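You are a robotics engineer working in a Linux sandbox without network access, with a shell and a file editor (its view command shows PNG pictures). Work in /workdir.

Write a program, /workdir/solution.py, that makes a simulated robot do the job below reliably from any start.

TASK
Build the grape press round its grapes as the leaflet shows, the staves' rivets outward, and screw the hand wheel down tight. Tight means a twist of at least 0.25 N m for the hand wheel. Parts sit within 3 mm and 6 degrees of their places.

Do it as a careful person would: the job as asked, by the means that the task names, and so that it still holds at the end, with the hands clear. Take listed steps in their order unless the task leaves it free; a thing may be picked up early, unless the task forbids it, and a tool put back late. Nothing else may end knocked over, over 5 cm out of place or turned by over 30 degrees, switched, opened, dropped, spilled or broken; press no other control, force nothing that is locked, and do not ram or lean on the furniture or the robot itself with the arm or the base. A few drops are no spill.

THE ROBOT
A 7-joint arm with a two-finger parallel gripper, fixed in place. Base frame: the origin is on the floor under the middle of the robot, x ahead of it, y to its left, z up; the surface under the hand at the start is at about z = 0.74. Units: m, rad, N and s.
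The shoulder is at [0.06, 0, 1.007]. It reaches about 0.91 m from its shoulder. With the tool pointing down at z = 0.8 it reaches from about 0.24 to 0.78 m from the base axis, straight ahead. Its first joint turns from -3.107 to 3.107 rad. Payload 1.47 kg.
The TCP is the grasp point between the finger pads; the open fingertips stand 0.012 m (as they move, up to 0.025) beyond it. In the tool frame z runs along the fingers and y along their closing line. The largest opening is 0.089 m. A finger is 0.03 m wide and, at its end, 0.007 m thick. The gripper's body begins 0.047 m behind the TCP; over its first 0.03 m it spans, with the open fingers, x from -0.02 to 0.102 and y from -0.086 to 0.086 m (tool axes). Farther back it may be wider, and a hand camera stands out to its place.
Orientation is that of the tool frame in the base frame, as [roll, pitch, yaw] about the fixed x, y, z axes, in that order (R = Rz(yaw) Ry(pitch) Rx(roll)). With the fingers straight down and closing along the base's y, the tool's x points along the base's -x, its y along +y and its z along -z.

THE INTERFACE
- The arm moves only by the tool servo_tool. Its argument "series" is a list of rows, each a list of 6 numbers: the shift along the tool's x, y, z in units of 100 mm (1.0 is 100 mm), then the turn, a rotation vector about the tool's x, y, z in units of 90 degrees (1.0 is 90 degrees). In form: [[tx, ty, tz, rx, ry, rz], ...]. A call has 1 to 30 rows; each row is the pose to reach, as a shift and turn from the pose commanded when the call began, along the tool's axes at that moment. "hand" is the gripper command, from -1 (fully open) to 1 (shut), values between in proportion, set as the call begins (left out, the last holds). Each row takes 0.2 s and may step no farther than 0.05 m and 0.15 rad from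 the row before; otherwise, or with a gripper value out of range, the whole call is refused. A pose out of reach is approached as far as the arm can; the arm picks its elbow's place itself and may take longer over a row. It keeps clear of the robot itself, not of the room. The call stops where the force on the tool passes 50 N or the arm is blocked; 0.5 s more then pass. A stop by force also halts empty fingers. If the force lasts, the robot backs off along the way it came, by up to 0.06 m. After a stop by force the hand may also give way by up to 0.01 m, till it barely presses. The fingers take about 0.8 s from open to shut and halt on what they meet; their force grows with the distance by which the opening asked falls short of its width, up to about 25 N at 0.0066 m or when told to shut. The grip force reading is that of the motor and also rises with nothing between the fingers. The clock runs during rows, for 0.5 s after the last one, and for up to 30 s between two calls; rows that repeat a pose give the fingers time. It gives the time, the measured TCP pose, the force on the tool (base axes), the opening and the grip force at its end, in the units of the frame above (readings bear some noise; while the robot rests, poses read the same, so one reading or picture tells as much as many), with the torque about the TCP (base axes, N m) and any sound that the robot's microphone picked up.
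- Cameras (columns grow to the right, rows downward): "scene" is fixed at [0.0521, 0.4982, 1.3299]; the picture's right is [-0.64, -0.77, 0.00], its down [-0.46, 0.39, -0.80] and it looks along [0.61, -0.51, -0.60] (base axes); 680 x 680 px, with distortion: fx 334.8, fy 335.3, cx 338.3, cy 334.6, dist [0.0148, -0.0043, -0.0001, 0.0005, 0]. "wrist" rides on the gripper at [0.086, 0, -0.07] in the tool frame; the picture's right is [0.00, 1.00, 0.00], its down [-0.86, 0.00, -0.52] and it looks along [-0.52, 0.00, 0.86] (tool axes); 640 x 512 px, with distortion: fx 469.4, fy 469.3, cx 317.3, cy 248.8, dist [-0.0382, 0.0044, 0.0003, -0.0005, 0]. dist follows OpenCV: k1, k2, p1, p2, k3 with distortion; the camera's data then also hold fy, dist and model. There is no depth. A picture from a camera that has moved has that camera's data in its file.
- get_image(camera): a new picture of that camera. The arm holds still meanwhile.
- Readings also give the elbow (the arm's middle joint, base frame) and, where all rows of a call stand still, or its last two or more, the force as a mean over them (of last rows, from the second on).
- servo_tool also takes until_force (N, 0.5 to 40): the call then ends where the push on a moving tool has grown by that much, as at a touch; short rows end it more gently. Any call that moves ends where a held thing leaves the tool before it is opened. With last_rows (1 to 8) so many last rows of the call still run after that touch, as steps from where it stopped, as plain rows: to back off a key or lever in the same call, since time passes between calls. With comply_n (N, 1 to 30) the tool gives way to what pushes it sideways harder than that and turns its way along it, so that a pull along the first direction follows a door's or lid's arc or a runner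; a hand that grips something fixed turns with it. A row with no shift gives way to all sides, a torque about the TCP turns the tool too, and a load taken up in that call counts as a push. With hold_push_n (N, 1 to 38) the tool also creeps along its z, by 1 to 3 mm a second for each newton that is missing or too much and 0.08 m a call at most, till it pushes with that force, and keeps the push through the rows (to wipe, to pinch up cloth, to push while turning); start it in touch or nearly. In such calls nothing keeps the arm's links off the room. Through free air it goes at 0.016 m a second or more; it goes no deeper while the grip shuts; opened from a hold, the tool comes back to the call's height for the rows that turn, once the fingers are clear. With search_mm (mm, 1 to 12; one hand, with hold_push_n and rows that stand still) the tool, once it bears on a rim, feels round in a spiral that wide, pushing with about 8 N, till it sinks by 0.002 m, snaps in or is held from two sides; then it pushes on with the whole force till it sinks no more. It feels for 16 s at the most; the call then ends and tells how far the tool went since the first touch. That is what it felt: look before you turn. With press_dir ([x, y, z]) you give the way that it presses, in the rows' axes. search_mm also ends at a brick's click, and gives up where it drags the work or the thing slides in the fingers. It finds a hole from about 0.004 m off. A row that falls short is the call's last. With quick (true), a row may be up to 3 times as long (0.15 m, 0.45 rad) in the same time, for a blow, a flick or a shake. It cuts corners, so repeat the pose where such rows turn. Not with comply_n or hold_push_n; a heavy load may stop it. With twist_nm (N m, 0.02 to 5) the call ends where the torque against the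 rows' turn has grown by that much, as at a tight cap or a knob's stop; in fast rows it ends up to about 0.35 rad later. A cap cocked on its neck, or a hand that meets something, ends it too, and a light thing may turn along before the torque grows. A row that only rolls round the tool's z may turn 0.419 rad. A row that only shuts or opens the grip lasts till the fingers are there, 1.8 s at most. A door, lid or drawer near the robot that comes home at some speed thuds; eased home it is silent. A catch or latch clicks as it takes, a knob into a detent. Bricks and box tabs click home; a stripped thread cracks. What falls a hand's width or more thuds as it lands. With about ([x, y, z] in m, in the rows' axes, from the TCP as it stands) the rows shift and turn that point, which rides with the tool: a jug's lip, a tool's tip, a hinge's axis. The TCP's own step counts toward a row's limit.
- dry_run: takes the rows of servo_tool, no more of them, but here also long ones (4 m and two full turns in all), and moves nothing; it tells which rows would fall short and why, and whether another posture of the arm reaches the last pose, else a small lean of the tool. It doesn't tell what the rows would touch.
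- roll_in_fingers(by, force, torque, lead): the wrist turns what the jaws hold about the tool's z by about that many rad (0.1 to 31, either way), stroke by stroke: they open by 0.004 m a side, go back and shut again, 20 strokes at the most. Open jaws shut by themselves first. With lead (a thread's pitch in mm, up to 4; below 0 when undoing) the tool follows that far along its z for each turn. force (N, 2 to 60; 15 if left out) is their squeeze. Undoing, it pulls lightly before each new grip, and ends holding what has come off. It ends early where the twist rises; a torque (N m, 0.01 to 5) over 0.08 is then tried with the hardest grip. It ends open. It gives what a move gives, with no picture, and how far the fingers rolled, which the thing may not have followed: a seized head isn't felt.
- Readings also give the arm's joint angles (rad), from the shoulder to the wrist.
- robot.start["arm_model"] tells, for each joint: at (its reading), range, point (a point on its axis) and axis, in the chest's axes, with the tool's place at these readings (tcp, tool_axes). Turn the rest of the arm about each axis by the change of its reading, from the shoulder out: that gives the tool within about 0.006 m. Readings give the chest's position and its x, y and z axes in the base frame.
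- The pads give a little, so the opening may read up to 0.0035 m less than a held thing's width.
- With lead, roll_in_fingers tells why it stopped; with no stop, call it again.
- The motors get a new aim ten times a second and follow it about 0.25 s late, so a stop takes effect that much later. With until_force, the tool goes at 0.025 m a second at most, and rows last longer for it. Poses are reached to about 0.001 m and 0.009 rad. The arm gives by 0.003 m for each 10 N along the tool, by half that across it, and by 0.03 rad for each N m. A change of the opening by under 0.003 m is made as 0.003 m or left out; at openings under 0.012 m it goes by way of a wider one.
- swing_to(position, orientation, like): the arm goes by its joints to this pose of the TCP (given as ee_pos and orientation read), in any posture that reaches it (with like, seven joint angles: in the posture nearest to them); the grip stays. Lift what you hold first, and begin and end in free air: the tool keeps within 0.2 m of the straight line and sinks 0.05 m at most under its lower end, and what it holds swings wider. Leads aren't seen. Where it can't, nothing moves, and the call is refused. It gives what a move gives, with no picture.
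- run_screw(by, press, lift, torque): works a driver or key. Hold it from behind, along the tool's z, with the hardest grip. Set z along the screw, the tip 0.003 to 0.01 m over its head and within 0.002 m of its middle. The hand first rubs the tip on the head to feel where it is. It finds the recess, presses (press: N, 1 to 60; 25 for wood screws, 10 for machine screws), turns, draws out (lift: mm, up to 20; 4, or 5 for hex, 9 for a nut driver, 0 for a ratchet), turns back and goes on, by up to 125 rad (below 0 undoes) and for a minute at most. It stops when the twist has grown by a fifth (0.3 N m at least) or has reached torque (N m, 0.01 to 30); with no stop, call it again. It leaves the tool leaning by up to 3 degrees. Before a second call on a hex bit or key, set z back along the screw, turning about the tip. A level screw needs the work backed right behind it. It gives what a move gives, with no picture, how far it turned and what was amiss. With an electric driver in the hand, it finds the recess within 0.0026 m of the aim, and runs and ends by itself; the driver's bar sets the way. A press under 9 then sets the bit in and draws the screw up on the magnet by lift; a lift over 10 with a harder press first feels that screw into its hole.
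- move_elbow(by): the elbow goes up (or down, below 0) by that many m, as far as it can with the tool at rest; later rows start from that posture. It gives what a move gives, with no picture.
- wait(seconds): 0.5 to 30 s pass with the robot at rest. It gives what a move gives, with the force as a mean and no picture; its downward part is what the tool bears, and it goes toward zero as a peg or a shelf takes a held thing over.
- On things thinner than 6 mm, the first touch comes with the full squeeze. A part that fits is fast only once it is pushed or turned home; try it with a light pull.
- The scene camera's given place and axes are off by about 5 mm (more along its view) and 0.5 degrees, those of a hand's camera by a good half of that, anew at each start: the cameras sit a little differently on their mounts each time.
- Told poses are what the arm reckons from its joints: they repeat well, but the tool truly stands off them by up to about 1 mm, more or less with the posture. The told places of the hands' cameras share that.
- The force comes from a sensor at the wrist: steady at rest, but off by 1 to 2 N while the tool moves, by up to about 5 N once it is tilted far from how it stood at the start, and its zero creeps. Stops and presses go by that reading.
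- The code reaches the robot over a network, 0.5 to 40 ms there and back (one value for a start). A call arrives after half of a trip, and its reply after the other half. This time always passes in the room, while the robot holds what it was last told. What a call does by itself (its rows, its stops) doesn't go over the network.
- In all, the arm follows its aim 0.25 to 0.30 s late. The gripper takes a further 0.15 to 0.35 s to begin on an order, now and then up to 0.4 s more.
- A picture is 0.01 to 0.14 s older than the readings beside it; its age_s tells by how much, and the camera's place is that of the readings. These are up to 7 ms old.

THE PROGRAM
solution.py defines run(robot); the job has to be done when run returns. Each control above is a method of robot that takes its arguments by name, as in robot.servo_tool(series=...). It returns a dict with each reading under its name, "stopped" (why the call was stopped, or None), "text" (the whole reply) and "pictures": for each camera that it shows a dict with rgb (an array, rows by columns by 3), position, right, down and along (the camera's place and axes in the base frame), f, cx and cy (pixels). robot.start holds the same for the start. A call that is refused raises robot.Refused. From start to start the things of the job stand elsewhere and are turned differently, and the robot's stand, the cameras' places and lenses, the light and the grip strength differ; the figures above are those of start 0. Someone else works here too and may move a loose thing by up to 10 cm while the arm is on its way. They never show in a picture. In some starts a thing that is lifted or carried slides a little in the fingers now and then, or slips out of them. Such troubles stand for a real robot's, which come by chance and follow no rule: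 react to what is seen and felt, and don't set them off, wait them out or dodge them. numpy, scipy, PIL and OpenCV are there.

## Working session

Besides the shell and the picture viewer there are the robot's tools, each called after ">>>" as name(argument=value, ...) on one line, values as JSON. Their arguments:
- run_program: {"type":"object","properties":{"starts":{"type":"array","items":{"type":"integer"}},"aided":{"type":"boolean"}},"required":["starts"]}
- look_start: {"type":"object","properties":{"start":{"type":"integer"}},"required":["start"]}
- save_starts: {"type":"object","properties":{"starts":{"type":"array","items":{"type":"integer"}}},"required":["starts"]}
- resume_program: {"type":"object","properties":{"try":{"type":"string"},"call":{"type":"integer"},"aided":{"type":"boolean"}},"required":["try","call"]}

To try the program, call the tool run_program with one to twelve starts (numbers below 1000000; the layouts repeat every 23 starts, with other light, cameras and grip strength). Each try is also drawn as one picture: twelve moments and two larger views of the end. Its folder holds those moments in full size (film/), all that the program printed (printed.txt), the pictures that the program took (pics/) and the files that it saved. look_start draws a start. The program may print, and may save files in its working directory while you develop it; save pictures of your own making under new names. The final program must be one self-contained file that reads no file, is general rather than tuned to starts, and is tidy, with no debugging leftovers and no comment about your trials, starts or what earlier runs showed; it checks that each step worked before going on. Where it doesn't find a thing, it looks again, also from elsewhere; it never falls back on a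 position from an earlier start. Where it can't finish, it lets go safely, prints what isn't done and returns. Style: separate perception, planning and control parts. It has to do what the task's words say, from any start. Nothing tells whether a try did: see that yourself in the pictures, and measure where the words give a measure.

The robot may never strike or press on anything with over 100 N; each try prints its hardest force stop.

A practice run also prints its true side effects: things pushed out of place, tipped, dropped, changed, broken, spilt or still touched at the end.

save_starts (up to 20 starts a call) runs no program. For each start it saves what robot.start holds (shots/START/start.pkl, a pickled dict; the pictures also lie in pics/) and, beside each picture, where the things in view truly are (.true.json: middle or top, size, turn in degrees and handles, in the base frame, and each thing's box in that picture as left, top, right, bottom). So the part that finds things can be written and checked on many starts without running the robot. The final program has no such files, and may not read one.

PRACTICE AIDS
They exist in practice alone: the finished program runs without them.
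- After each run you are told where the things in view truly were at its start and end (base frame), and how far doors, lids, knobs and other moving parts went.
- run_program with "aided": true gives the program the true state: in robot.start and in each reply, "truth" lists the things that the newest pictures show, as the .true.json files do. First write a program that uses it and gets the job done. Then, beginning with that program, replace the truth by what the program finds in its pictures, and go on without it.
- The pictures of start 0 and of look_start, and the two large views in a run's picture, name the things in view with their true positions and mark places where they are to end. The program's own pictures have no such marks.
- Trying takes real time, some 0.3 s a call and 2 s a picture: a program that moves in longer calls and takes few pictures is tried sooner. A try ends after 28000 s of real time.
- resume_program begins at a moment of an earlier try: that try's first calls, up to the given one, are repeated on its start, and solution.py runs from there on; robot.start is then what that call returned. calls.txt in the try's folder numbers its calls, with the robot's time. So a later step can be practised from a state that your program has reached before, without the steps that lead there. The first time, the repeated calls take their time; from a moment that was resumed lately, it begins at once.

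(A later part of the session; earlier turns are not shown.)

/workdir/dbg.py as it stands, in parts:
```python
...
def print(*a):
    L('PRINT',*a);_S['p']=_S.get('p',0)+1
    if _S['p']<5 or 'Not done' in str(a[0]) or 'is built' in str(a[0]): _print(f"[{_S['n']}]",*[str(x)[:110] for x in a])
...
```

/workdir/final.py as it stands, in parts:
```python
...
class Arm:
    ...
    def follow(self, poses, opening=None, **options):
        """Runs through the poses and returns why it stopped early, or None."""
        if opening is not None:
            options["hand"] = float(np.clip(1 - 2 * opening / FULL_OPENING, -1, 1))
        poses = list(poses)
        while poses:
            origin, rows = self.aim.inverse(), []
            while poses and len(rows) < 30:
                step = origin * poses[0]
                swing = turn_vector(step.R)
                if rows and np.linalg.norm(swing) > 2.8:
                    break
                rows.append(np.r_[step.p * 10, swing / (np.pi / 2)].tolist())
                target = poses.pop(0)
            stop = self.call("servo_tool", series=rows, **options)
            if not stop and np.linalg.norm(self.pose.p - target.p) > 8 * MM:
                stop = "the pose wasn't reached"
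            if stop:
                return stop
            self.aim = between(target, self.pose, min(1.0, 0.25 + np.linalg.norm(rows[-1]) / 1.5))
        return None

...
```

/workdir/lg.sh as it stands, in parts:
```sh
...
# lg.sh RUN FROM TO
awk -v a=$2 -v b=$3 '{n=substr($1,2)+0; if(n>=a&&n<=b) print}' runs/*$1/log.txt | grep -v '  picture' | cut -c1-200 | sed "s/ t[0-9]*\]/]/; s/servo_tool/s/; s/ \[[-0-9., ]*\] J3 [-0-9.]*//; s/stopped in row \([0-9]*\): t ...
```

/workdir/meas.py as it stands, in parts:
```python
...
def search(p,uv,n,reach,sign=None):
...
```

```bash
cd /workdir && for d in runs/020_*; do grep -B7 'PRINT.*left the fingers' $d/log.txt | grep -E 'servo|hold_seen' | tail -n 40 | cut -c1-175 | sed "s/ t[0-9]*\]/]/; s/servo_tool/s/; s/, /,/g; s/origin.*at pads//; s/  */ /g; s/the commanded.*//; s/stopped //; s/^/${d: -2}/" | grep -B2 'left the\|w[01]\.'; done
```

```text
61[115] hold_seen stave fit 0.67 d[-0.1,-0.1,-0.0]r[0.0,-0.4,-0.2] 0.6s
61[116] s 13 {} (606.9,-167.6,271.1,-30.0,t0.4) w8.8 F [0.2,-0.2,-0.2] [0.03,0.04,0.0] J3 -0.1 
61[117] s 9 {} (606.4,-166.7,139.5,-29.9,t0.6) w0.0 F [0.1,-0.1,0.4] [0.02,0.03,0.01] J3 -0.1 in row 9: the held thing left the tool; 
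--
61[583] s 3 {'hand': 1.0} (306.6,123.5,35.4,-32.3,t37.4) w9.2 F [-0.1,0.1,-0.6] [-0.05,-0.03,0.02] J3 -0.2 
61[584] s 5 {'until_force': 15.0} (306.8,123.3,57.4,-32.3,t37.4) w9.2 F [0.1,0.0,-0.6] [-0.02,0.02,0.02] J3 -0.2 
61[585] s 12 {} (306.7,122.4,256.9,-32.2,t37.3) w0.0 F [0.0,0.1,-0.2] [-0.05,0.0,0.0] J3 -0.1 in row 11: the held thing left the tool; 
--
61[796] s 5 {'until_force': 15.0} (597.5,263.4,143.8,21.7,t0.5) w8.8 F [0.3,0.0,-1.0] [0.0,0.06,-0.01] J3 -2.2 
61[797] s 8 {} (597.1,262.9,270.8,21.7,t0.4) w8.8 F [0.3,-0.1,-0.9] [0.02,0.06,0.0] J3 -2.1 
61[798] s 14 {} (579.5,167.8,270.2,-0.5,t0.7) w0.0 F [0.4,-0.2,-0.5] [0.04,0.08,0.0] J3 -2.1 in row 6: the held thing left the tool; 
64[288] hold_seen stave fit 0.44 d[-0.1,0.3,-0.0]r[-0.6,-0.4,-0.2] 0.6s
64[289] s 10 {} (623.6,59.7,268.9,-59.7,t22.2) w8.7 F [0.1,0.0,-0.7] [0.0,0.07,-0.01] J3 0.4 
64[290] s 8 {} (624.1,59.4,144.4,-59.9,t22.0) w0.0 F [0.1,-0.4,-0.6] [0.05,0.06,-0.01] J3 0.3 in row 7: the held thing left the tool; 
--
64[334] s 3 {'hand': 1.0} (405.2,-234.0,113.4,-29.8,t21.9) w9.1 F [0.2,-0.1,0.1] [0.04,0.07,-0.02] J3 -0.3 
64[335] s 5 {'until_force': 15.0} (405.8,-233.5,135.8,-29.8,t21.9) w9.1 F [-0.2,-0.1,-0.4] [0.03,0.02,0.0] J3 -0.3 
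64[336] s 9 {} (405.6,-232.8,274.9,-29.9,t21.9) w0.0 F [-0.2,-0.2,0.1] [0.05,0.01,-0.01] J3 -0.2 in row 9: the held thing left the tool; the commande
--
64[403] s 2 {} (466.0,7.0,265.8,30.1,t0.5) w8.7 F [-0.4,-0.9,-0.1] [0.14,-0.05,0.0] J3 -0.3 
64[404] hold_seen stave fit 0.68 d[-0.3,-0.1,-0.1]r[0.1,-0.7,0.2] 0.6s
64[405] s 23 {} (522.3,308.1,265.2,30.1,t0.4) w0.0 F [-0.1,-0.7,0.1] [0.1,-0.02,0.02] J3 -0.1 in row 18: the held thing left the tool; 
65[97] s 2 {} (581.7,-60.5,270.0,29.8,t21.7) w9.4 F [0.5,0.1,-0.1] [0.0,0.09,0.01] J3 -0.2 
65[98] hold_seen stave fit 0.43 d[0.1,0.4,0.0]r[-0.9,0.2,-0.4] 0.6s
65[99] s 19 {} (382.5,-237.3,269.4,-24.4,t21.7) w0.0 F [0.1,-0.1,-0.6] [0.02,0.01,0.01] J3 -0.3 in row 15: the held thing left the tool; the commande
66[231] hold_seen stave fit 0.54 d[-0.1,0.3,-0.0]r[-0.1,-0.2,0.2] 0.6s
66[232] s 9 {} (433.8,114.1,265.3,30.4,t0.4) w9.0 F [0.0,0.4,-0.2] [-0.08,0.01,0.0] J3 -0.7 
66[233] s 8 {} (434.4,113.4,140.2,29.9,t0.1) w0.0 F [0.1,0.1,0.1] [-0.02,0.03,0.0] J3 -0.8 in row 8: the held thing left the tool; 
--
66[782] s 5 {'until_force': 15.0} (444.0,116.2,134.1,22.2,t0.0) w9.0 F [0.2,0.5,-0.1] [-0.08,0.02,0.0] J3 -1.9 
66[783] s 9 {} (444.5,116.2,271.7,22.2,t0.1) w9.0 F [0.7,0.5,-0.1] [-0.07,0.11,-0.01] J3 -2.2 
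66[784] s 12 {} (567.3,115.2,270.7,-11.9,t0.5) w0.0 F [0.2,0.4,0.8] [-0.08,0.02,-0.03] J3 -2.0 in row 7: the held thing left the tool; 
67[202] s 5 {'until_force': 15.0} (434.5,95.5,135.6,30.1,t21.9) w9.1 F [0.2,-0.5,-1.1] [0.1,0.0,0.04] J3 -2.3 
67[203] s 12 {} (434.8,95.7,329.2,30.1,t21.9) w9.1 F [0.1,-1.0,-0.8] [0.17,0.01,0.06] J3 -2.7 
67[204] s 17 {} (526.6,58.6,328.6,41.9,t19.9) w0.0 F [0.2,-0.5,-1.2] [0.12,-0.01,0.04] J3 -2.5 in row 7: the held thing left the tool; 
--
67[430] s 3 {'hand': 1.0} (439.5,93.4,114.2,4.6,t21.7) w9.1 F [-0.1,-0.4,-0.3] [0.07,0.03,-0.01] J3 -1.5 
67[431] s 5 {'until_force': 15.0} (440.2,93.0,136.7,4.6,t21.7) w9.1 F [-0.2,-0.7,-0.4] [0.08,0.0,-0.02] J3 -1.5 
67[432] s 9 {} (439.7,93.5,270.2,4.7,t21.7) w0.0 F [-0.4,-0.3,0.3] [0.03,-0.04,-0.01] J3 -1.3 in row 9: the held thing left the tool; 
```

```bash
cd /workdir && cat > lifts.py <<'EOF'
import re,sys,glob
for d in sorted(sum((glob.glob(f'runs/{a}*') for a in sys.argv[1:]),[])):
    out=[];cur=None
    for l in open(d+'/log.txt'):
        m=re.match(r'\[(\d+) t(\d+)\]',l);n,t=int(m[1]),int(m[2])
        w=re.search(r',t([\d.]+)\) w([-\d.]+)',l)
        if "'hand': 1.0" in l and w and float(w[2])>2: cur=dict(t=t,lean=float(w[1]),w=float(w[2]),s='',lift=False)
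        elif cur and "'until_force': 15" in l: cur['lift']=True
        elif cur and 'hold_seen' in l:
            v=[float(x) for x in re.findall(r'-?[\d.]+',l.split('at pads')[1])[:6]]
            if abs(v[2])>2.5 or abs(v[4])>2.5: cur['s']=f'~{v[2]:.0f},{v[4]:.0f}'
        if cur and ('left the' in l or ("'hand'" in l and "'hand': 1.0" not in l) or 'roll_in' in l):
            if cur['lift']: out.append(f"{'L' if cur['lean']>10 else ''}{t-cur['t']}{cur['s']}{'!!' if 'left the' in l else ''}")
            cur=None
    print(d[-2:],' '.join(out))
EOF
python3 lifts.py 017 018 019 020
```

```text
48 19 3!!Traceback (most recent call last):
  File "/workdir/lifts.py", line 5, in <module>
    m=re.match(r'\[(\d+) t(\d+)\]',l);n,t=int(m[1]),int(m[2])
                                              ~^^^
TypeError: 'NoneType' object is not subscriptable
```

```bash
cd /workdir && ls && wc -l src/*.py && cat src/a_geometry.py src/b_parts.py
```

```text
__pycache__
build.sh
collect.py
data.py
dbg.py
ed.py
exp2head.py
exp3head.py
explib.py
final.py
inhand.py
lg.sh
lifts.py
m0.npy
meas.py
mont.py
mont2.py
off.py
pics
runs
shots
show.py
solution.py
src
start0
start0model.py
t2.py
t3.py
t4.py
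t5.py
t5s.py
t6.py
t_plan.py
t_survey.py
v
v1.py
v2.py
v3.py
vt.py
x_wheel.py
  226 src/a_geometry.py
  292 src/b_parts.py
  458 src/c_perception.py
  119 src/d_kinematics.py
  325 src/e_planning.py
  105 src/f_control.py
  222 src/g_scout.py
  230 src/h_job.py
 1977 total
"""Builds the grape press: staves, hoop, half plates, blocks, washer and hand wheel."""
from dataclasses import dataclass, replace
from functools import cached_property, lru_cache
from itertools import islice, product

import cv2
import numpy as np
from scipy import ndimage
from scipy.spatial import ConvexHull
from scipy.spatial.transform import Rotation

MM = 0.001
X, Y, UP = np.eye(3)


# ======================================================================================
# Geometry
# ======================================================================================

def turn(vector):
    return Rotation.from_rotvec(vector).as_matrix()


def turn_vector(matrix):
    return Rotation.from_matrix(matrix).as_rotvec()


def wrap(angle, period=2 * np.pi):
    return (angle + period / 2) % period - period / 2


def heading(angle):
    return np.array([np.cos(angle), np.sin(angle), 0.0])


def unit(vectors):
    return vectors / np.maximum(np.linalg.norm(vectors, axis=-1, keepdims=True), 1e-12)


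class Pose:
    """A rigid transform: axes R (as columns) and origin p."""

    def __init__(self, p=(0, 0, 0), R=None):
        self.p = np.array(p, float)
        self.R = np.eye(3) if R is None else np.array(R, float)

    @staticmethod
    def flat(x, y, z, yaw=0.0):
        return Pose((x, y, z), turn(UP * yaw))

    @staticmethod
    def twist(six):
        return Pose(six[:3], turn(six[3:]))

    def __mul__(self, other):
        return Pose(self.R @ other.p + self.p, self.R @ other.R)

    def __call__(self, points):
        return np.asarray(points, float) @ self.R.T + self.p

    def inverse(self):
        return Pose(-self.R.T @ self.p, self.R.T)

    def shifted(self, shift):
        return Pose(self.p + shift, self.R)

    def raised(self, height):
        return self.shifted(UP * height)

    @property
    def yaw(self):
        return float(np.arctan2(self.R[1, 0], self.R[0, 0]))

    @property
    def tilt(self):
        return float(np.arccos(min(1.0, abs(self.R[2, 2]))))


def nudged(pose, pivot, six):
    """The pose, shifted and turned about a pivot along the axes of the outer frame."""
    return Pose(pivot) * Pose.twist(six) * Pose(-pivot) * pose


def between(start, goal, share):
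    return Pose(start.p + (goal.p - start.p) * share,
                turn(turn_vector(goal.R @ start.R.T) * share) @ start.R)


def near(pose, other, distance, angle):
    return (np.linalg.norm(pose.p - other.p) < distance
            and np.linalg.norm(turn_vector(pose.R @ other.R.T)) < angle)


def circle(radius, count=36, centre=(0, 0), phase=0.0):
    angles = phase + np.arange(count) * 2 * np.pi / count
    return np.column_stack([np.cos(angles), np.sin(angles)]) * radius + centre


def rectangle(x0, x1, y0, y1):
    return np.array([[x0, y0], [x1, y0], [x1, y1], [x0, y1]], float)


def turned(outline, angle):
    return outline @ turn(UP * angle)[:2, :2].T


def level(outline, z):
    return np.column_stack([outline, np.full(len(outline), z)])


class Solid:
    """A convex body, given by its corners."""

    def __init__(self, corners, colour=None):
        hull = ConvexHull(corners)
        _, first = np.unique(hull.equations.round(5), axis=0, return_index=True)
        self.corners = np.asarray(corners, float)[hull.vertices]
        self.planes = hull.equations[first]
        self.colour = colour

    def distance(self, points):
        """Distance to the farthest face plane; negative inside."""
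        return (self.planes[:, :3] @ np.atleast_2d(points).T + self.planes[:, 3:]).max(axis=0)

    def hides(self, points, eye, margin):
        """Whether the sight lines from eye to points cross the body, grown by margin."""
        at_eye = self.planes[:, :3] @ eye + self.planes[:, 3] - margin
        slope = (points - eye) @ self.planes[:, :3].T
        crossing = -at_eye / np.where(np.abs(slope) < 1e-12, 1e-12, slope)
        enter = np.where(slope < 0, crossing, 0.0).max(axis=1)
        leave = np.where(slope >= 0, crossing, 1.0).min(axis=1)
        return enter < np.minimum(leave, 1.0)


class Shape:
    """A thing in its own frame: coloured convex bodies, and points along its edges.

    Its measures are given in millimetres and kept in metres. What is added takes the colour
    that is set at the time, and covers what was added before when seen from above."""

    def __init__(self, colour=None):
        self.colour = colour
        self.solids = []
        self.edges = np.zeros((0, 4, 3))      # point, direction, normals of the two faces
        self.edge_colours = np.zeros(0, object)

    def add_edge(self, a, b, normal_a, normal_b, spacing=3):
        a, b = np.array(a) * MM, np.array(b) * MM
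        count = max(1, int(np.linalg.norm(b - a) / (spacing * MM)))
        rows = [[a + (b - a) * (k + 0.5) / count, unit(b - a), normal_a, normal_b]
                for k in range(count)]
        self.edges = np.concatenate([self.edges, np.array(rows, float)])
        self.edge_colours = np.append(self.edge_colours, [self.colour] * count)

    def add_rim(self, outline, z, facing=1, spacing=3):
        """The edge of a level face; the outline runs anticlockwise round the material."""
        for a, b in zip(outline, np.roll(outline, -1, axis=0)):
            self.add_edge([*a, z], [*b, z], UP * facing, unit(np.cross([*(b - a), 0], UP)), spacing)

    def add_walls(self, outline, z0, z1):
        """The two rims of an upright wall and the edges between them."""
        self.add_rim(outline, z1)
        self.add_rim(outline, z0, facing=-1)
        steps = np.roll(outline, -1, axis=0) - outline
        normals = unit(np.column_stack([steps[:, 1], -steps[:, 0], np.zeros(len(steps))]))
        for k, corner in enumerate(outline):
            if np.cross(normals[k - 1], normals[k])[2] > 0:
                self.add_edge([*corner, z0], [*corner, z1], normals[k - 1], normals[k])

    def add_hull(self, *corners):
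        self.solids.append(Solid(np.vstack(corners) * MM, self.colour))

    def add_body(self, outline, z0, z1):
        self.add_hull(level(outline, z0), level(outline, z1))

    def add_prism(self, outline, z0, z1):
        self.add_body(outline, z0, z1)
        self.add_walls(outline, z0, z1)

    def add_shape(self, other, pose):
        edges = other.edges @ pose.R.T
        edges[:, 0] += pose.p
        self.edges = np.concatenate([self.edges, edges])
        self.edge_colours = np.append(self.edge_colours, other.edge_colours)
        self.solids += [Solid(pose(solid.corners), solid.colour) for solid in other.solids]

    @cached_property
    def corners(self):
        return np.vstack([solid.corners for solid in self.solids])

    @cached_property
    def middle(self):
        return (self.corners.min(axis=0) + self.corners.max(axis=0)) / 2

    @cached_property
    def half_size(self):
        return np.ptp(self.corners, axis=0) / 2

    @cached_property
    def radius(self):
        return float(np.linalg.norm(self.corners - self.middle, axis=1).max())

    @lru_cache(maxsize=None)
    def surface(self, spacing):
        """Points all over the bodies' faces."""
        points = []
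        for solid in self.solids:
            for a, b, c in solid.corners[ConvexHull(solid.corners).simplices]:
                count = int(np.linalg.norm([b - a, c - b, a - c], axis=1).max() / spacing) + 1
                u, v = np.array(np.triu_indices(count + 1))[..., None] / count
                points.append(a + u * (b - a) + (1 - v) * (c - a))
        points = np.vstack(points)
        _, first = np.unique(np.round(points / spacing), axis=0, return_index=True)
        return np.vstack([self.corners, points[first]])

    @cached_property
    def core(self):
        """Points spread through the inside."""
        points = self.middle + self.half_size * np.random.default_rng(0).uniform(-1, 1, (20000, 3))
        return points[self.distance(points) < -1.2 * MM][:240]

    def hides(self, points, eye, margin):
        return np.any([solid.hides(points, eye, margin) for solid in self.solids], axis=0)

    def distance(self, points):
        return np.min([solid.distance(points) for solid in self.solids], axis=0)


# ======================================================================================
# The parts, their places in the leaflet, and the gripper
# ======================================================================================

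TABLE = 0.74
FULL_OPENING = 88.7 * MM
SOCKETS = [Pose((*heading(k * np.pi / 6)[:2] * 69 * MM, 36 * MM), turn(UP * k * np.pi / 6))
           for k in range(12)]
RACK_SLOTS = tuple(Pose((x * MM, y * MM, 12 * MM)) for y in (-29, 29) for x in (-50, 0, 50))


def press_shape():
    """The base with its grapes; the spout points along -x."""
    shape = Shape("red")
    for angle in (0, 2 * np.pi / 3, -2 * np.pi / 3):
        shape.add_body(turned(rectangle(85, 118, -12, 12), angle), 0, 5)
    shape.add_body(rectangle(-135, -100, -5, 5), 20, 35)
    shape.add_hull(level(circle(95), 20), level(circle(108), 40), level(circle(108), 50.6))
    shape.add_rim(circle(108.1, 120), 50.6)
    shape.colour = "ivory"
    ring = circle(81 / np.cos(np.pi / 12), 12, phase=np.pi / 12)
    shape.add_body(ring, 40, 58.8)
    shape.add_rim(ring, 58.8)
    shape.colour = "purple"
    shape.add_body(circle(55, 18), 58.8, 105.5)
    shape.colour = "steel"
    shape.add_body(circle(6, 12), 105.5, 198)
    return shape


def stave_shape():
    """The rivet is on the +x side, under the shoulder."""
    shape = Shape("oak")
    body, neck = rectangle(-7, 7, -13, 13), rectangle(-7, 2.5, -11.5, 11.5)
    top = rectangle(-7, -1.5, -11, 11)
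    shape.add_body(body, 0, 80)
    shape.add_hull(level(neck, 78), level(neck, 101), level(top, 110))
    shape.add_rim(body, 0, facing=-1, spacing=1.5)
    shape.add_rim(top, 110, spacing=3)
    for side in (-1, 1):
        flank = np.array([0, side, 0])
        for x, y, z0, z1 in ((-7, 13, 0, 80), (7, 13, 0, 80), (-7, 11.5, 81, 110), (2.5, 11.5, 81, 101)):
            shape.add_edge((x, y * side, z0), (x, y * side, z1), X * np.sign(x), flank, spacing=5)
        shape.add_edge((2.5, 11.5 * side, 101), (-1.5, 11 * side, 110), (0.91, -2 * side, 0.41), flank, spacing=0.4)
    return shape


def rack_shape(slots=()):
    """A rack with staves in the given slots."""
    shape = Shape("dark wood")
    shape.add_prism(rectangle(-71, 71, -51, 51), 0, 12)
    for slot in RACK_SLOTS:
        shape.add_body(rectangle(-12.5, 12.5, -18.5, 18.5) + slot.p[:2] / MM, 12, 27)
    for slot in slots:
        shape.add_shape(STAVE.shape, slot)
    return shape


def on_board(outline, depth):
    """Points of the leaflet's board, which leans back along +x."""
    across, up = outline.T
    return np.column_stack([up * 0.5 + depth * 0.866, -across, up * 0.866 - depth * 0.5])


def leaflet_shape():
    shape, board = Shape(), rectangle(-210, 210, 0, 300)
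    shape.add_body(rectangle(0, 190, -210, 210), 0, 4)
    shape.add_hull(on_board(board, 0), on_board(board, 4), on_board(board[2:], 4) * (1, 1, 0))
    return shape


def prints_shape():
    """The two lower rows of the leaflet's pictures."""
    shape = Shape("print")
    patches = [circle(28, 12, (x, 50)) for x in (-100, 100)]
    patches += [rectangle(x - 33, x + 33, 100, 127) for x in (-150, -50, 50, 150)]
    for patch in patches:
        shape.add_hull(on_board(patch, 0), on_board(patch, 1))
    return shape


def hoop_shape():
    """The lugs lie along x."""
    shape = Shape("red")
    outer, inner = circle(77.7, 24), circle(73.7, 24)
    for k in range(24):
        shape.add_body(np.vstack([outer[[k - 1, k]], inner[[k - 1, k]]]), 0, 16)
    for z, facing in ((16, 1), (0, -1)):
        shape.add_rim(circle(77.5, 96), z, facing)
        shape.add_rim(circle(73.5, 96)[::-1], z, facing)
    for angle in (0, np.pi):
        shape.add_prism(turned(rectangle(76, 96, -7, 7), angle), 0, 16)
    return shape


def plate_shape():
    """The straight edge lies along y, the knob on +x."""
    shape = Shape("pale wood")
    angles = np.linspace(-1.55, 1.55, 31)
    bow = np.column_stack([np.cos(angles), np.sin(angles)]) * 59.5
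    notch = np.array([[1.2, 8.4], [8.6, 8.4], [8.6, -8.4], [1.2, -8.4]])
    shape.add_body(np.vstack([bow[16:], notch[:2]])[2:], 0, 16)
    shape.add_body(np.vstack([bow[:15], notch[2:]])[np.r_[:13, 15, 16]], 0, 16)
    shape.add_body(np.vstack([bow[2:-2], notch[1:3]]), 0, 16)
    shape.add_walls(np.vstack([bow, notch]), 0, 16)
    shape.add_body(circle(8, 12, (32, 0)), 16, 37)
    return shape


def plain_shape(colour, outline, height, hole=0):
    shape = Shape(colour)
    shape.add_prism(outline, 0, height)
    if hole:
        shape.add_rim(circle(hole, 16)[::-1], height)
        shape.add_rim(circle(hole, 16)[::-1], 0, facing=-1)
    return shape


def wheel_shape():
    """Six lobes round a hub."""
    shape = Shape("red")
    radii = 25.45 + 2 * np.cos(np.arange(48) * np.pi / 4)[:, None]
    side, top = circle(1, 48) * radii, circle(1, 48) * (radii - 1.75)
    bars = [np.r_[k - 2:k + 3, k + 22:k + 27] for k in (0, 8, 16)]
    for corners in bars + [np.arange(4, 48, 8)]:
        shape.add_hull(level(side[corners], 8.3), level(side[corners], 20.5), level(top[corners], 23))
    shape.add_body(circle(14, 12), 0, 24)
    shape.add_rim(side, 8.3, facing=-1)
    shape.add_rim(side, 20.5)
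    shape.add_rim(top, 23)
    shape.add_rim(circle(6.3, 24)[::-1], 24)
    return shape


class Pinch:
    """Where the pads can take a part (millimetres): their lowest point and their closing line.

    It serves while the part's axis `up` points upward. Some serve only to shove the part."""

    def __init__(self, point, closing, width, up=UP, cost=0.0, skews=(0,), lifts=True):
        self.pose = Pose(np.array(point) * MM, np.column_stack([np.cross(closing, up), closing, up]))
        self.width, self.cost, self.skews, self.lifts = width * MM, cost, skews, lifts


def round_pinches(point, width, cost=0.0):
    return [Pinch(point, heading(k * np.pi / 12), width, cost=cost) for k in range(12)]


class Kind:
    """A sort of thing. It is the same after each of `folds` turns about its z axis, and after
    each of `rolls` turns about its x axis. It may be set aside with one of `ups` upward."""

    def __init__(self, name, shape, folds, pinches=(), rolls=1, ups=(UP,), colours=None):
        self.name, self.shape, self.folds, self.pinches = name, shape, folds, pinches
        self.rolls, self.ups, self.colours = rolls, ups, colours or [shape.colour]

    def rolled(self, pose, turning):
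        """The pose after a turn about the thing's own middle and axes."""
        return pose * nudged(Pose(), self.shape.middle, np.r_[0, 0, 0, turning])

    def right_side_up(self, pose):
        return max((self.rolled(pose, X * k * 2 * np.pi / self.rolls) for k in range(self.rolls)),
                   key=lambda same: same.R[2, 2])

    def resting(self, up):
        """The pose in which it rests over the origin with that axis upward."""
        axes = turn(np.cross(up, UP) * np.pi / 2)
        return Pose(UP * (np.abs(up) @ self.shape.half_size) - axes @ self.shape.middle, axes)


SKEWS = (0, 0.35, -0.35, 0.7, -0.7)       # a block turns to the pads as they close

PRESS = Kind("press", press_shape(), 1, colours=["red", "purple"])
LEAFLET = Kind("leaflet", leaflet_shape(), 1)
PRINTS = Kind("leaflet's pictures", prints_shape(), 1)
RACK = Kind("rack", rack_shape(), 2)
STAVE = Kind("stave", stave_shape(), 1,
             [Pinch((-2.25, 0, 85), X, 9.5), Pinch((-2.25, 0, 91), X, 9.5, cost=0.6),
              Pinch((0, 0, 86), Y, 23, cost=2.0)]
             + [Pinch((-4 * side, 0, z), Y, width, up=X * side)
                for side in (1, -1) for z, width in ((98, 23), (60, 26), (30, 26))]
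             + [Pinch((x, -8 * side, z), X, width, up=Y * side)
                for side in (1, -1) for x, z, width in ((-2.25, 98, 9.5), (0, 45, 14))],
             ups=(X, -X, UP))
HOOP = Kind("hoop", hoop_shape(), 2,
            [Pinch(heading(angle) * 74.7 + UP * 2.5, heading(angle), 5.5)
             for angle in np.radians([*range(30, 151, 15), *range(210, 331, 15)])]
            + [Pinch((x, 0, 3), Y, 14, lifts=False) for x in (-94, 94)], rolls=2)
PLATE = Kind("half plate", plate_shape(), 1,
             round_pinches((32, 0, 19), 16) + round_pinches((32, 0, 24), 16, cost=0.5))
BLOCK = Kind("dark block", plain_shape("dark wood", rectangle(-44, 44, -12, 12), 24), 2,
             [Pinch((0, 0, 4), Y, 24, skews=SKEWS)]
             + [Pinch((x, 0, 12.3), Y, 24, cost=0.5) for x in (-28.3, 28.3)]
             + [Pinch((x, 0, 22), Y, 24, lifts=False) for x in (-24, 24)], rolls=4)
BRIDGE = Kind("cross block", plain_shape("pale wood", rectangle(-42, 42, -18, 18), 22, 7.5), 2,
              [Pinch((0, 0, 4), Y, 36, skews=SKEWS)]
              + [Pinch((x, 0, 4), Y, 36, cost=1.0) for x in (-20, 20)], rolls=2)
WASHER = Kind("washer", plain_shape("brass", circle(17.2, 32), 15, 6.8), 24,
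              round_pinches((0, 0, 3), 34), rolls=2)
WHEEL = Kind("hand wheel", wheel_shape(), 6, round_pinches((0, 0, 3), 52))


@lru_cache(maxsize=None)
def stocked_rack(slots):
    return Kind("rack", rack_shape(slots), 1, colours=["dark wood", "oak"])


@dataclass
class Step:
    """A step of the leaflet: parts of one kind and their places in the press's frame."""
    kind: Kind
    places: list
    entry: float = 0.0        # height over its place at which the part meets what guides it
    drop: float = 0.0         # how far it may sink by itself once it is let go
    lean: float = 1.0         # how far the tool may lean as it sets the part
    tipped: bool = False      # whether its far end is set down first
    lead_in: float = 0.0      # how far along its x it keeps aside as it enters


def on_axis(z, yaw=0.0, x=0):
    return Pose.flat(x * MM, 0, z * MM, yaw)


STEPS = [
    Step(STAVE, SOCKETS, entry=23 * MM, drop=12 * MM),
    Step(HOOP, [on_axis(116, np.pi / 2)], entry=30 * MM, drop=33 * MM, lean=0.25),
    Step(PLATE, [on_axis(105.5, side * np.pi / 2) for side in (1, -1)], entry=41 * MM,
         lead_in=-2 * MM),
    Step(BLOCK, [on_axis(121.5, np.pi / 2, x) for x in (25, -25)], drop=15 * MM, lean=0.25,
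         tipped=True),
    Step(BRIDGE, [on_axis(145.5)], entry=52.5 * MM, lean=0.55),
    Step(WASHER, [on_axis(167.5)], entry=30.5 * MM, lean=0.55),
    Step(WHEEL, [on_axis(182.5)], entry=15.5 * MM, lean=0.01),
]


class Thing:
    """One thing in the room. A stave in its rack knows the rack and its slot there."""

    def __init__(self, kind, pose, rack=None, slot=None):
        self.kind, self.pose, self.rack, self.slot = kind, pose, rack, slot
        self.place = None         # its place in the press, once it is there
        self.failed_holds = []

    @property
    def shape(self):
        return self.kind.shape

    @property
    def middle(self):
        return self.pose(self.shape.middle)


def fingertip(opening):
    """How far the fingertips stand beyond the TCP; the fingers swing on links."""
    return np.sqrt((55 * MM) ** 2 - (opening / 2 - 9 * MM) ** 2) - 30 * MM


@lru_cache(maxsize=None)
def finger_shape(opening_mm):
    """Both fingers in the tool frame."""
    shape, half, tip = Shape(), opening_mm / 2, fingertip(opening_mm * MM) / MM
    for side in (-1, 1):
        def section(thickness, z):
            return level(rectangle(-15, 15, side * half, side * (half + thickness)), z)
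        shape.add_hull(section(7, tip), section(7, tip - 20))
        shape.add_hull(section(7, tip - 12), section(14, tip - 22), section(20, tip - 38),
                       section(20, tip - 61))
    return shape


@lru_cache(maxsize=None)
def gripper_points(opening_mm):
    """Points all over the fingers, their links, the body and the camera, in the tool frame."""
    body, half, tip = Shape(), opening_mm / 2, fingertip(opening_mm * MM) / MM
    for side in (-1, 1):
        body.add_hull(level(rectangle(-15, 15, side * half, side * (half + 20)), tip - 38),
                      level(rectangle(-15, 15, side * half, side * (half + 42)), tip - 61),
                      level(rectangle(-15, 15, side * 10, side * max(half + 30, 48)), -77))
    body.add_body(rectangle(-20, 20, -45, 45), -77, -47)
    body.add_body(rectangle(20, 102, -25, 25), -100, -47)
    body.add_body(rectangle(-42, 42, -55, 55), -150, -77)
    return np.vstack([finger_shape(opening_mm).surface(3 * MM), body.surface(8 * MM)])


@lru_cache(maxsize=500)
def bounds(shape, pose):
    """The lower and upper corners of an upright box round the shape."""
    corners = pose(shape.corners)
    return corners.min(axis=0), corners.max(axis=0)
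```

```bash
cd /workdir && cat src/h_job.py
```

```text
# ======================================================================================
# Control: the job
# ======================================================================================

class Builder:
    TOUCH = 5.0               # N
    TIGHT = 0.4               # N m
    PROBES = ((0, 0), (0, 2), (0, -2), (2, 0), (-2, 0))       # mm along the part's x and y

    def __init__(self, robot):
        self.arm, self.room = Arm(robot), Room()
        self.planner = Planner(Kinematics(robot.start), self.room)
        self.scout = Scout(self.arm, self.planner)
        self.grip = None      # on the part that is being handled

    def build(self):
        """Works through the leaflet until it is done, or nothing more comes of trying."""
        self.scout.survey()
        fruitless, best = 0, 0
        while self.room.open_steps() and fruitless < 10:
            step = self.room.open_steps()[0]
            try:
                self.advance(step)
            except Setback as setback:
                print(f"{step.kind.name}: {setback}")
                self.recover()
            placed = sum(thing.place is not None for thing in self.room.things)
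            fruitless, best = 0 if placed > best else fruitless + 1, max(best, placed)

    def advance(self, step):
        """Moves one part to its place, or to a spot from where it can go there."""
        self.grip = None
        if not self.room.loose(step.kind):
            self.scout.search_table(step.kind)
        move = self.approach(step)
        if move.slides and move.place is None:
            return self.drag(move)
        self.pinch(move.grip)
        if move.slides:
            self.arm.touch(move.tool, 15.0)
        else:
            self.lift(move.grip)
            if move.place is None:
                return self.set_aside(move)
            self.set_in(move, step)
        if step.kind is WHEEL:
            self.screw_down()
        self.let_go(move)
        if not self.scout.seat_seen(move.grip.thing):
            raise Setback("it doesn't sit in its place yet")
        move.grip.thing.place = move.place

    def recover(self):
        """Frees the hand, and finds the part again."""
        grip = self.grip
        if grip is None:
            return
        grip.thing.failed_holds.append(grip.hold)
        try:
            if self.arm.holding:
                spots = self.planner.free_spots(grip.thing)
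                for move in islice(self.planner.moves_aside(grip, spots), 1):
                    return self.set_aside(move)
        except Setback as setback:
            print(f"{grip.thing.kind.name}: {setback}")
        thing, spot = grip.thing, (self.arm.pose * grip.hold.inverse())(grip.thing.shape.middle)
        try:
            self.let_go_here()
            if thing.rack or self.room.on_table(thing):
                if self.scout.find_moved(thing):
                    return
            self.room.things.remove(thing)
            if self.scout.find_fallen(thing, np.array([*spot[:2], TABLE + 40 * MM])):
                self.room.things.append(thing)
        except Setback as setback:
            print(f"{thing.kind.name}: {setback}")

    def let_go_here(self):
        """Lowers what the fingers may hold until it rests, opens them and rises."""
        if self.arm.holding:
            self.arm.touch(Pose((*self.arm.pose.p[:2], TABLE), self.arm.pose.R), self.TOUCH)
        self.arm.set_fingers(min(self.arm.opening + 8 * MM, FULL_OPENING))
        self.arm.follow(straight(self.arm.pose, self.arm.pose.raised(60 * MM), 20 * MM))

    # ---- taking a part

    def choose(self, step):
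        """The next move: strays first, then the parts nearest to the robot."""
        for thing in sorted(self.room.loose(step.kind), key=lambda part: (
                part.rack is not None, np.linalg.norm((part.middle - SHOULDER)[:2]))):
            move = self.planner.next_move(thing, step)
            if move:
                return move
        raise Setback("no grip was found")

    def approach(self, step):
        """Hovers over a part until a fresh picture bears out the plan; returns the move."""
        move, seen = self.choose(step), False
        for _ in range(5):
            grip, thing = move.grip, move.grip.thing
            hover = self.planner.hover(grip.tool, gripper_points(round(grip.opening / MM)), 70 * MM)
            if seen and hover and near(hover, self.arm.pose, 12 * MM, 0.3):
                return move
            self.scout.go(hover, grip.opening)
            seen = self.scout.confirm(thing)
            if not (seen or self.scout.find_moved(thing) or self.scout.find_fallen(thing, thing.middle)):
                self.room.things.remove(thing)
                raise Setback("it is gone")
            move = self.planner.next_move(thing, step) or self.choose(step)
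        raise Setback("it doesn't lie still")

    def pinch(self, grip):
        arm, thing, self.grip = self.arm, grip.thing, grip
        above = grip.tool.raised(thing.pose(thing.shape.corners)[:, 2].max() + 8 * MM
                                 - grip.tool(gripper_points(round(grip.opening / MM)))[:, 2].min())
        arm.move(above, grip.opening)
        if arm.touch(grip.tool, self.TOUCH) and arm.pose.p[2] > grip.tool.p[2] + 1.5 * MM:
            raise Setback("the fingers met something on their way down")
        arm.set_fingers(0.0)
        if abs(arm.opening - grip.width) > 3.5 * MM:
            raise Setback(f"the fingers closed to {arm.opening / MM:.0f} mm")
        grip.hold = grip.hold * grip.tool.inverse() * arm.pose

    def drag(self, move):
        arm, self.grip = self.arm, move.grip
        arm.move(move.grip.tool.raised(10 * MM), 0.0)
        arm.touch(move.grip.tool.raised(-5 * MM), self.TOUCH)
        way = straight(arm.aim, arm.aim.shifted(move.tool.p - move.grip.tool.p), 6 * MM)
        arm.follow([arm.aim] * 4 + way, hold_push_n=8.0, press_dir=(-UP @ arm.aim.R).tolist())
        self.rise(move)

    def lift(self, grip):
        """Raises the part a little, and puts it back if it doesn't come along as it should."""
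        arm, thing = self.arm, grip.thing
        arm.holding, start, width = True, arm.aim, arm.opening
        rack, thing.rack, thing.pose = thing.rack, None, thing.pose.raised(20 * MM)
        if np.any(grip.escape):
            arm.move(arm.pose.raised(2 * MM))
            arm.move(arm.pose.shifted(grip.escape))
        caught = arm.touch(arm.pose.raised(22 * MM), 15.0)
        if caught or abs(arm.opening - width) > 1.2 * MM:
            arm.touch(start, self.TOUCH)
            arm.holding, thing.rack, thing.pose = False, rack, thing.pose.raised(-20 * MM)
            raise Setback("it is caught" if caught else "it slid in the fingers")

    # ---- setting it down

    def carry(self, move, least):
        """Takes the part to over its goal, and sees how it sits in the fingers."""
        grip = move.grip
        points = np.vstack([grip.load(), gripper_points(round(grip.width / MM))])
        self.scout.go(self.planner.hover(move.tool, points, least, [grip.thing]), grip.width, grip)
        view = self.scout.look()
        grip.hold, _ = hold_seen(view, grip.thing.kind, grip.hold, grip.width)
        grip.thing.pose = view.tool * grip.hold.inverse()
        return view

    def lower(self, move, step=None, probe=(0, 0)):
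        """Lines the part up and lowers it till it touches; returns how far over its goal that is."""
        def lead_in(pose):
            over_entry = (pose.p[2] - move.tool.p[2] - step.entry) / MM
            return pose.shifted(move.goal.R @ X * step.lead_in
                                * np.interp(over_entry, (-25, -8, 8, 25), (0, 1, 1, 0)))

        goal = move.tool.shifted(move.goal.R @ (*probe, 0) * MM).raised(0 if move.drop else -6 * MM)
        self.arm.move(Pose((*goal.p[:2], max(self.arm.aim.p[2], goal.p[2])), goal.R))
        touched = self.arm.touch(goal, self.TOUCH, *([lead_in] if step else []))
        if not (touched or move.drop):
            raise Setback("it found nothing to rest on")
        return self.arm.pose.p[2] - move.tool.p[2]

    def let_go(self, move):
        self.arm.set_fingers(max(move.grip.release, self.arm.opening))
        self.rise(move)

    def rise(self, move):
        move.grip.thing.pose, self.grip = move.goal, None
        self.arm.move(self.planner.lifted(self.arm.pose, self.arm.pose.p[2] + 90 * MM))

    def set_aside(self, move):
        self.carry(move, 30 * MM)
        self.lower(move)
        self.let_go(move)

    def set_in(self, move, step):
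        """Lowers the part into its place; where it bears on a rim, tries again a little aside."""
        thing = move.grip.thing
        for probe in self.PROBES:
            local = self.room.press.pose.inverse() * move.goal
            view = self.carry(move, max(step.entry - move.drop, 0) + 12 * MM)
            if not self.scout.press_seen(view, thing):
                raise Setback("the press isn't where it was")
            move.goal = self.room.press.pose * local
            if not self.planner.can_set(move, step.drop + 4 * MM, 2.3 * MM if step.tipped else MM):
                raise Setback("it sits askew in the fingers")
            left = self.lower(move, step, probe)
            if left < 2.5 * MM or (step.kind is WHEEL and left < step.entry + 1 * MM):
                return
            if step.kind is STAVE and left < step.entry - move.drop - 1 * MM:
                self.arm.set_fingers(move.grip.release)
                self.arm.touch(move.tool, self.TOUCH)
                return
            self.arm.move(self.arm.pose.raised(10 * MM))
        raise Setback("it doesn't go in")

    def screw_down(self):
        """Spins the wheel down its thread, then feels that it takes the twist."""
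        arm = self.arm
        for _ in range(6):
            arm.holding = False
            arm.call("roll_in_fingers", by=12.6, lead=2, torque=self.TIGHT, force=20)
            if arm.reading["fingers rolled"] < 12:
                break
        wide = arm.opening
        arm.set_fingers(0.0)
        for twist in (0.3, 0.4, 0.5):
            arm.follow([arm.aim * Pose.flat(0, 0, 0, 0.015 * k) for k in range(1, 30)], twist_nm=twist)
        arm.set_fingers(wide)


def run(robot):
    builder = Builder(robot)
    try:
        builder.build()
    except Setback as setback:
        print(setback)
    missing = [step.kind.name for step in builder.room.open_steps()]
    print(f"Not done: {', '.join(missing)}." if missing else "The press is built and tight.")
```

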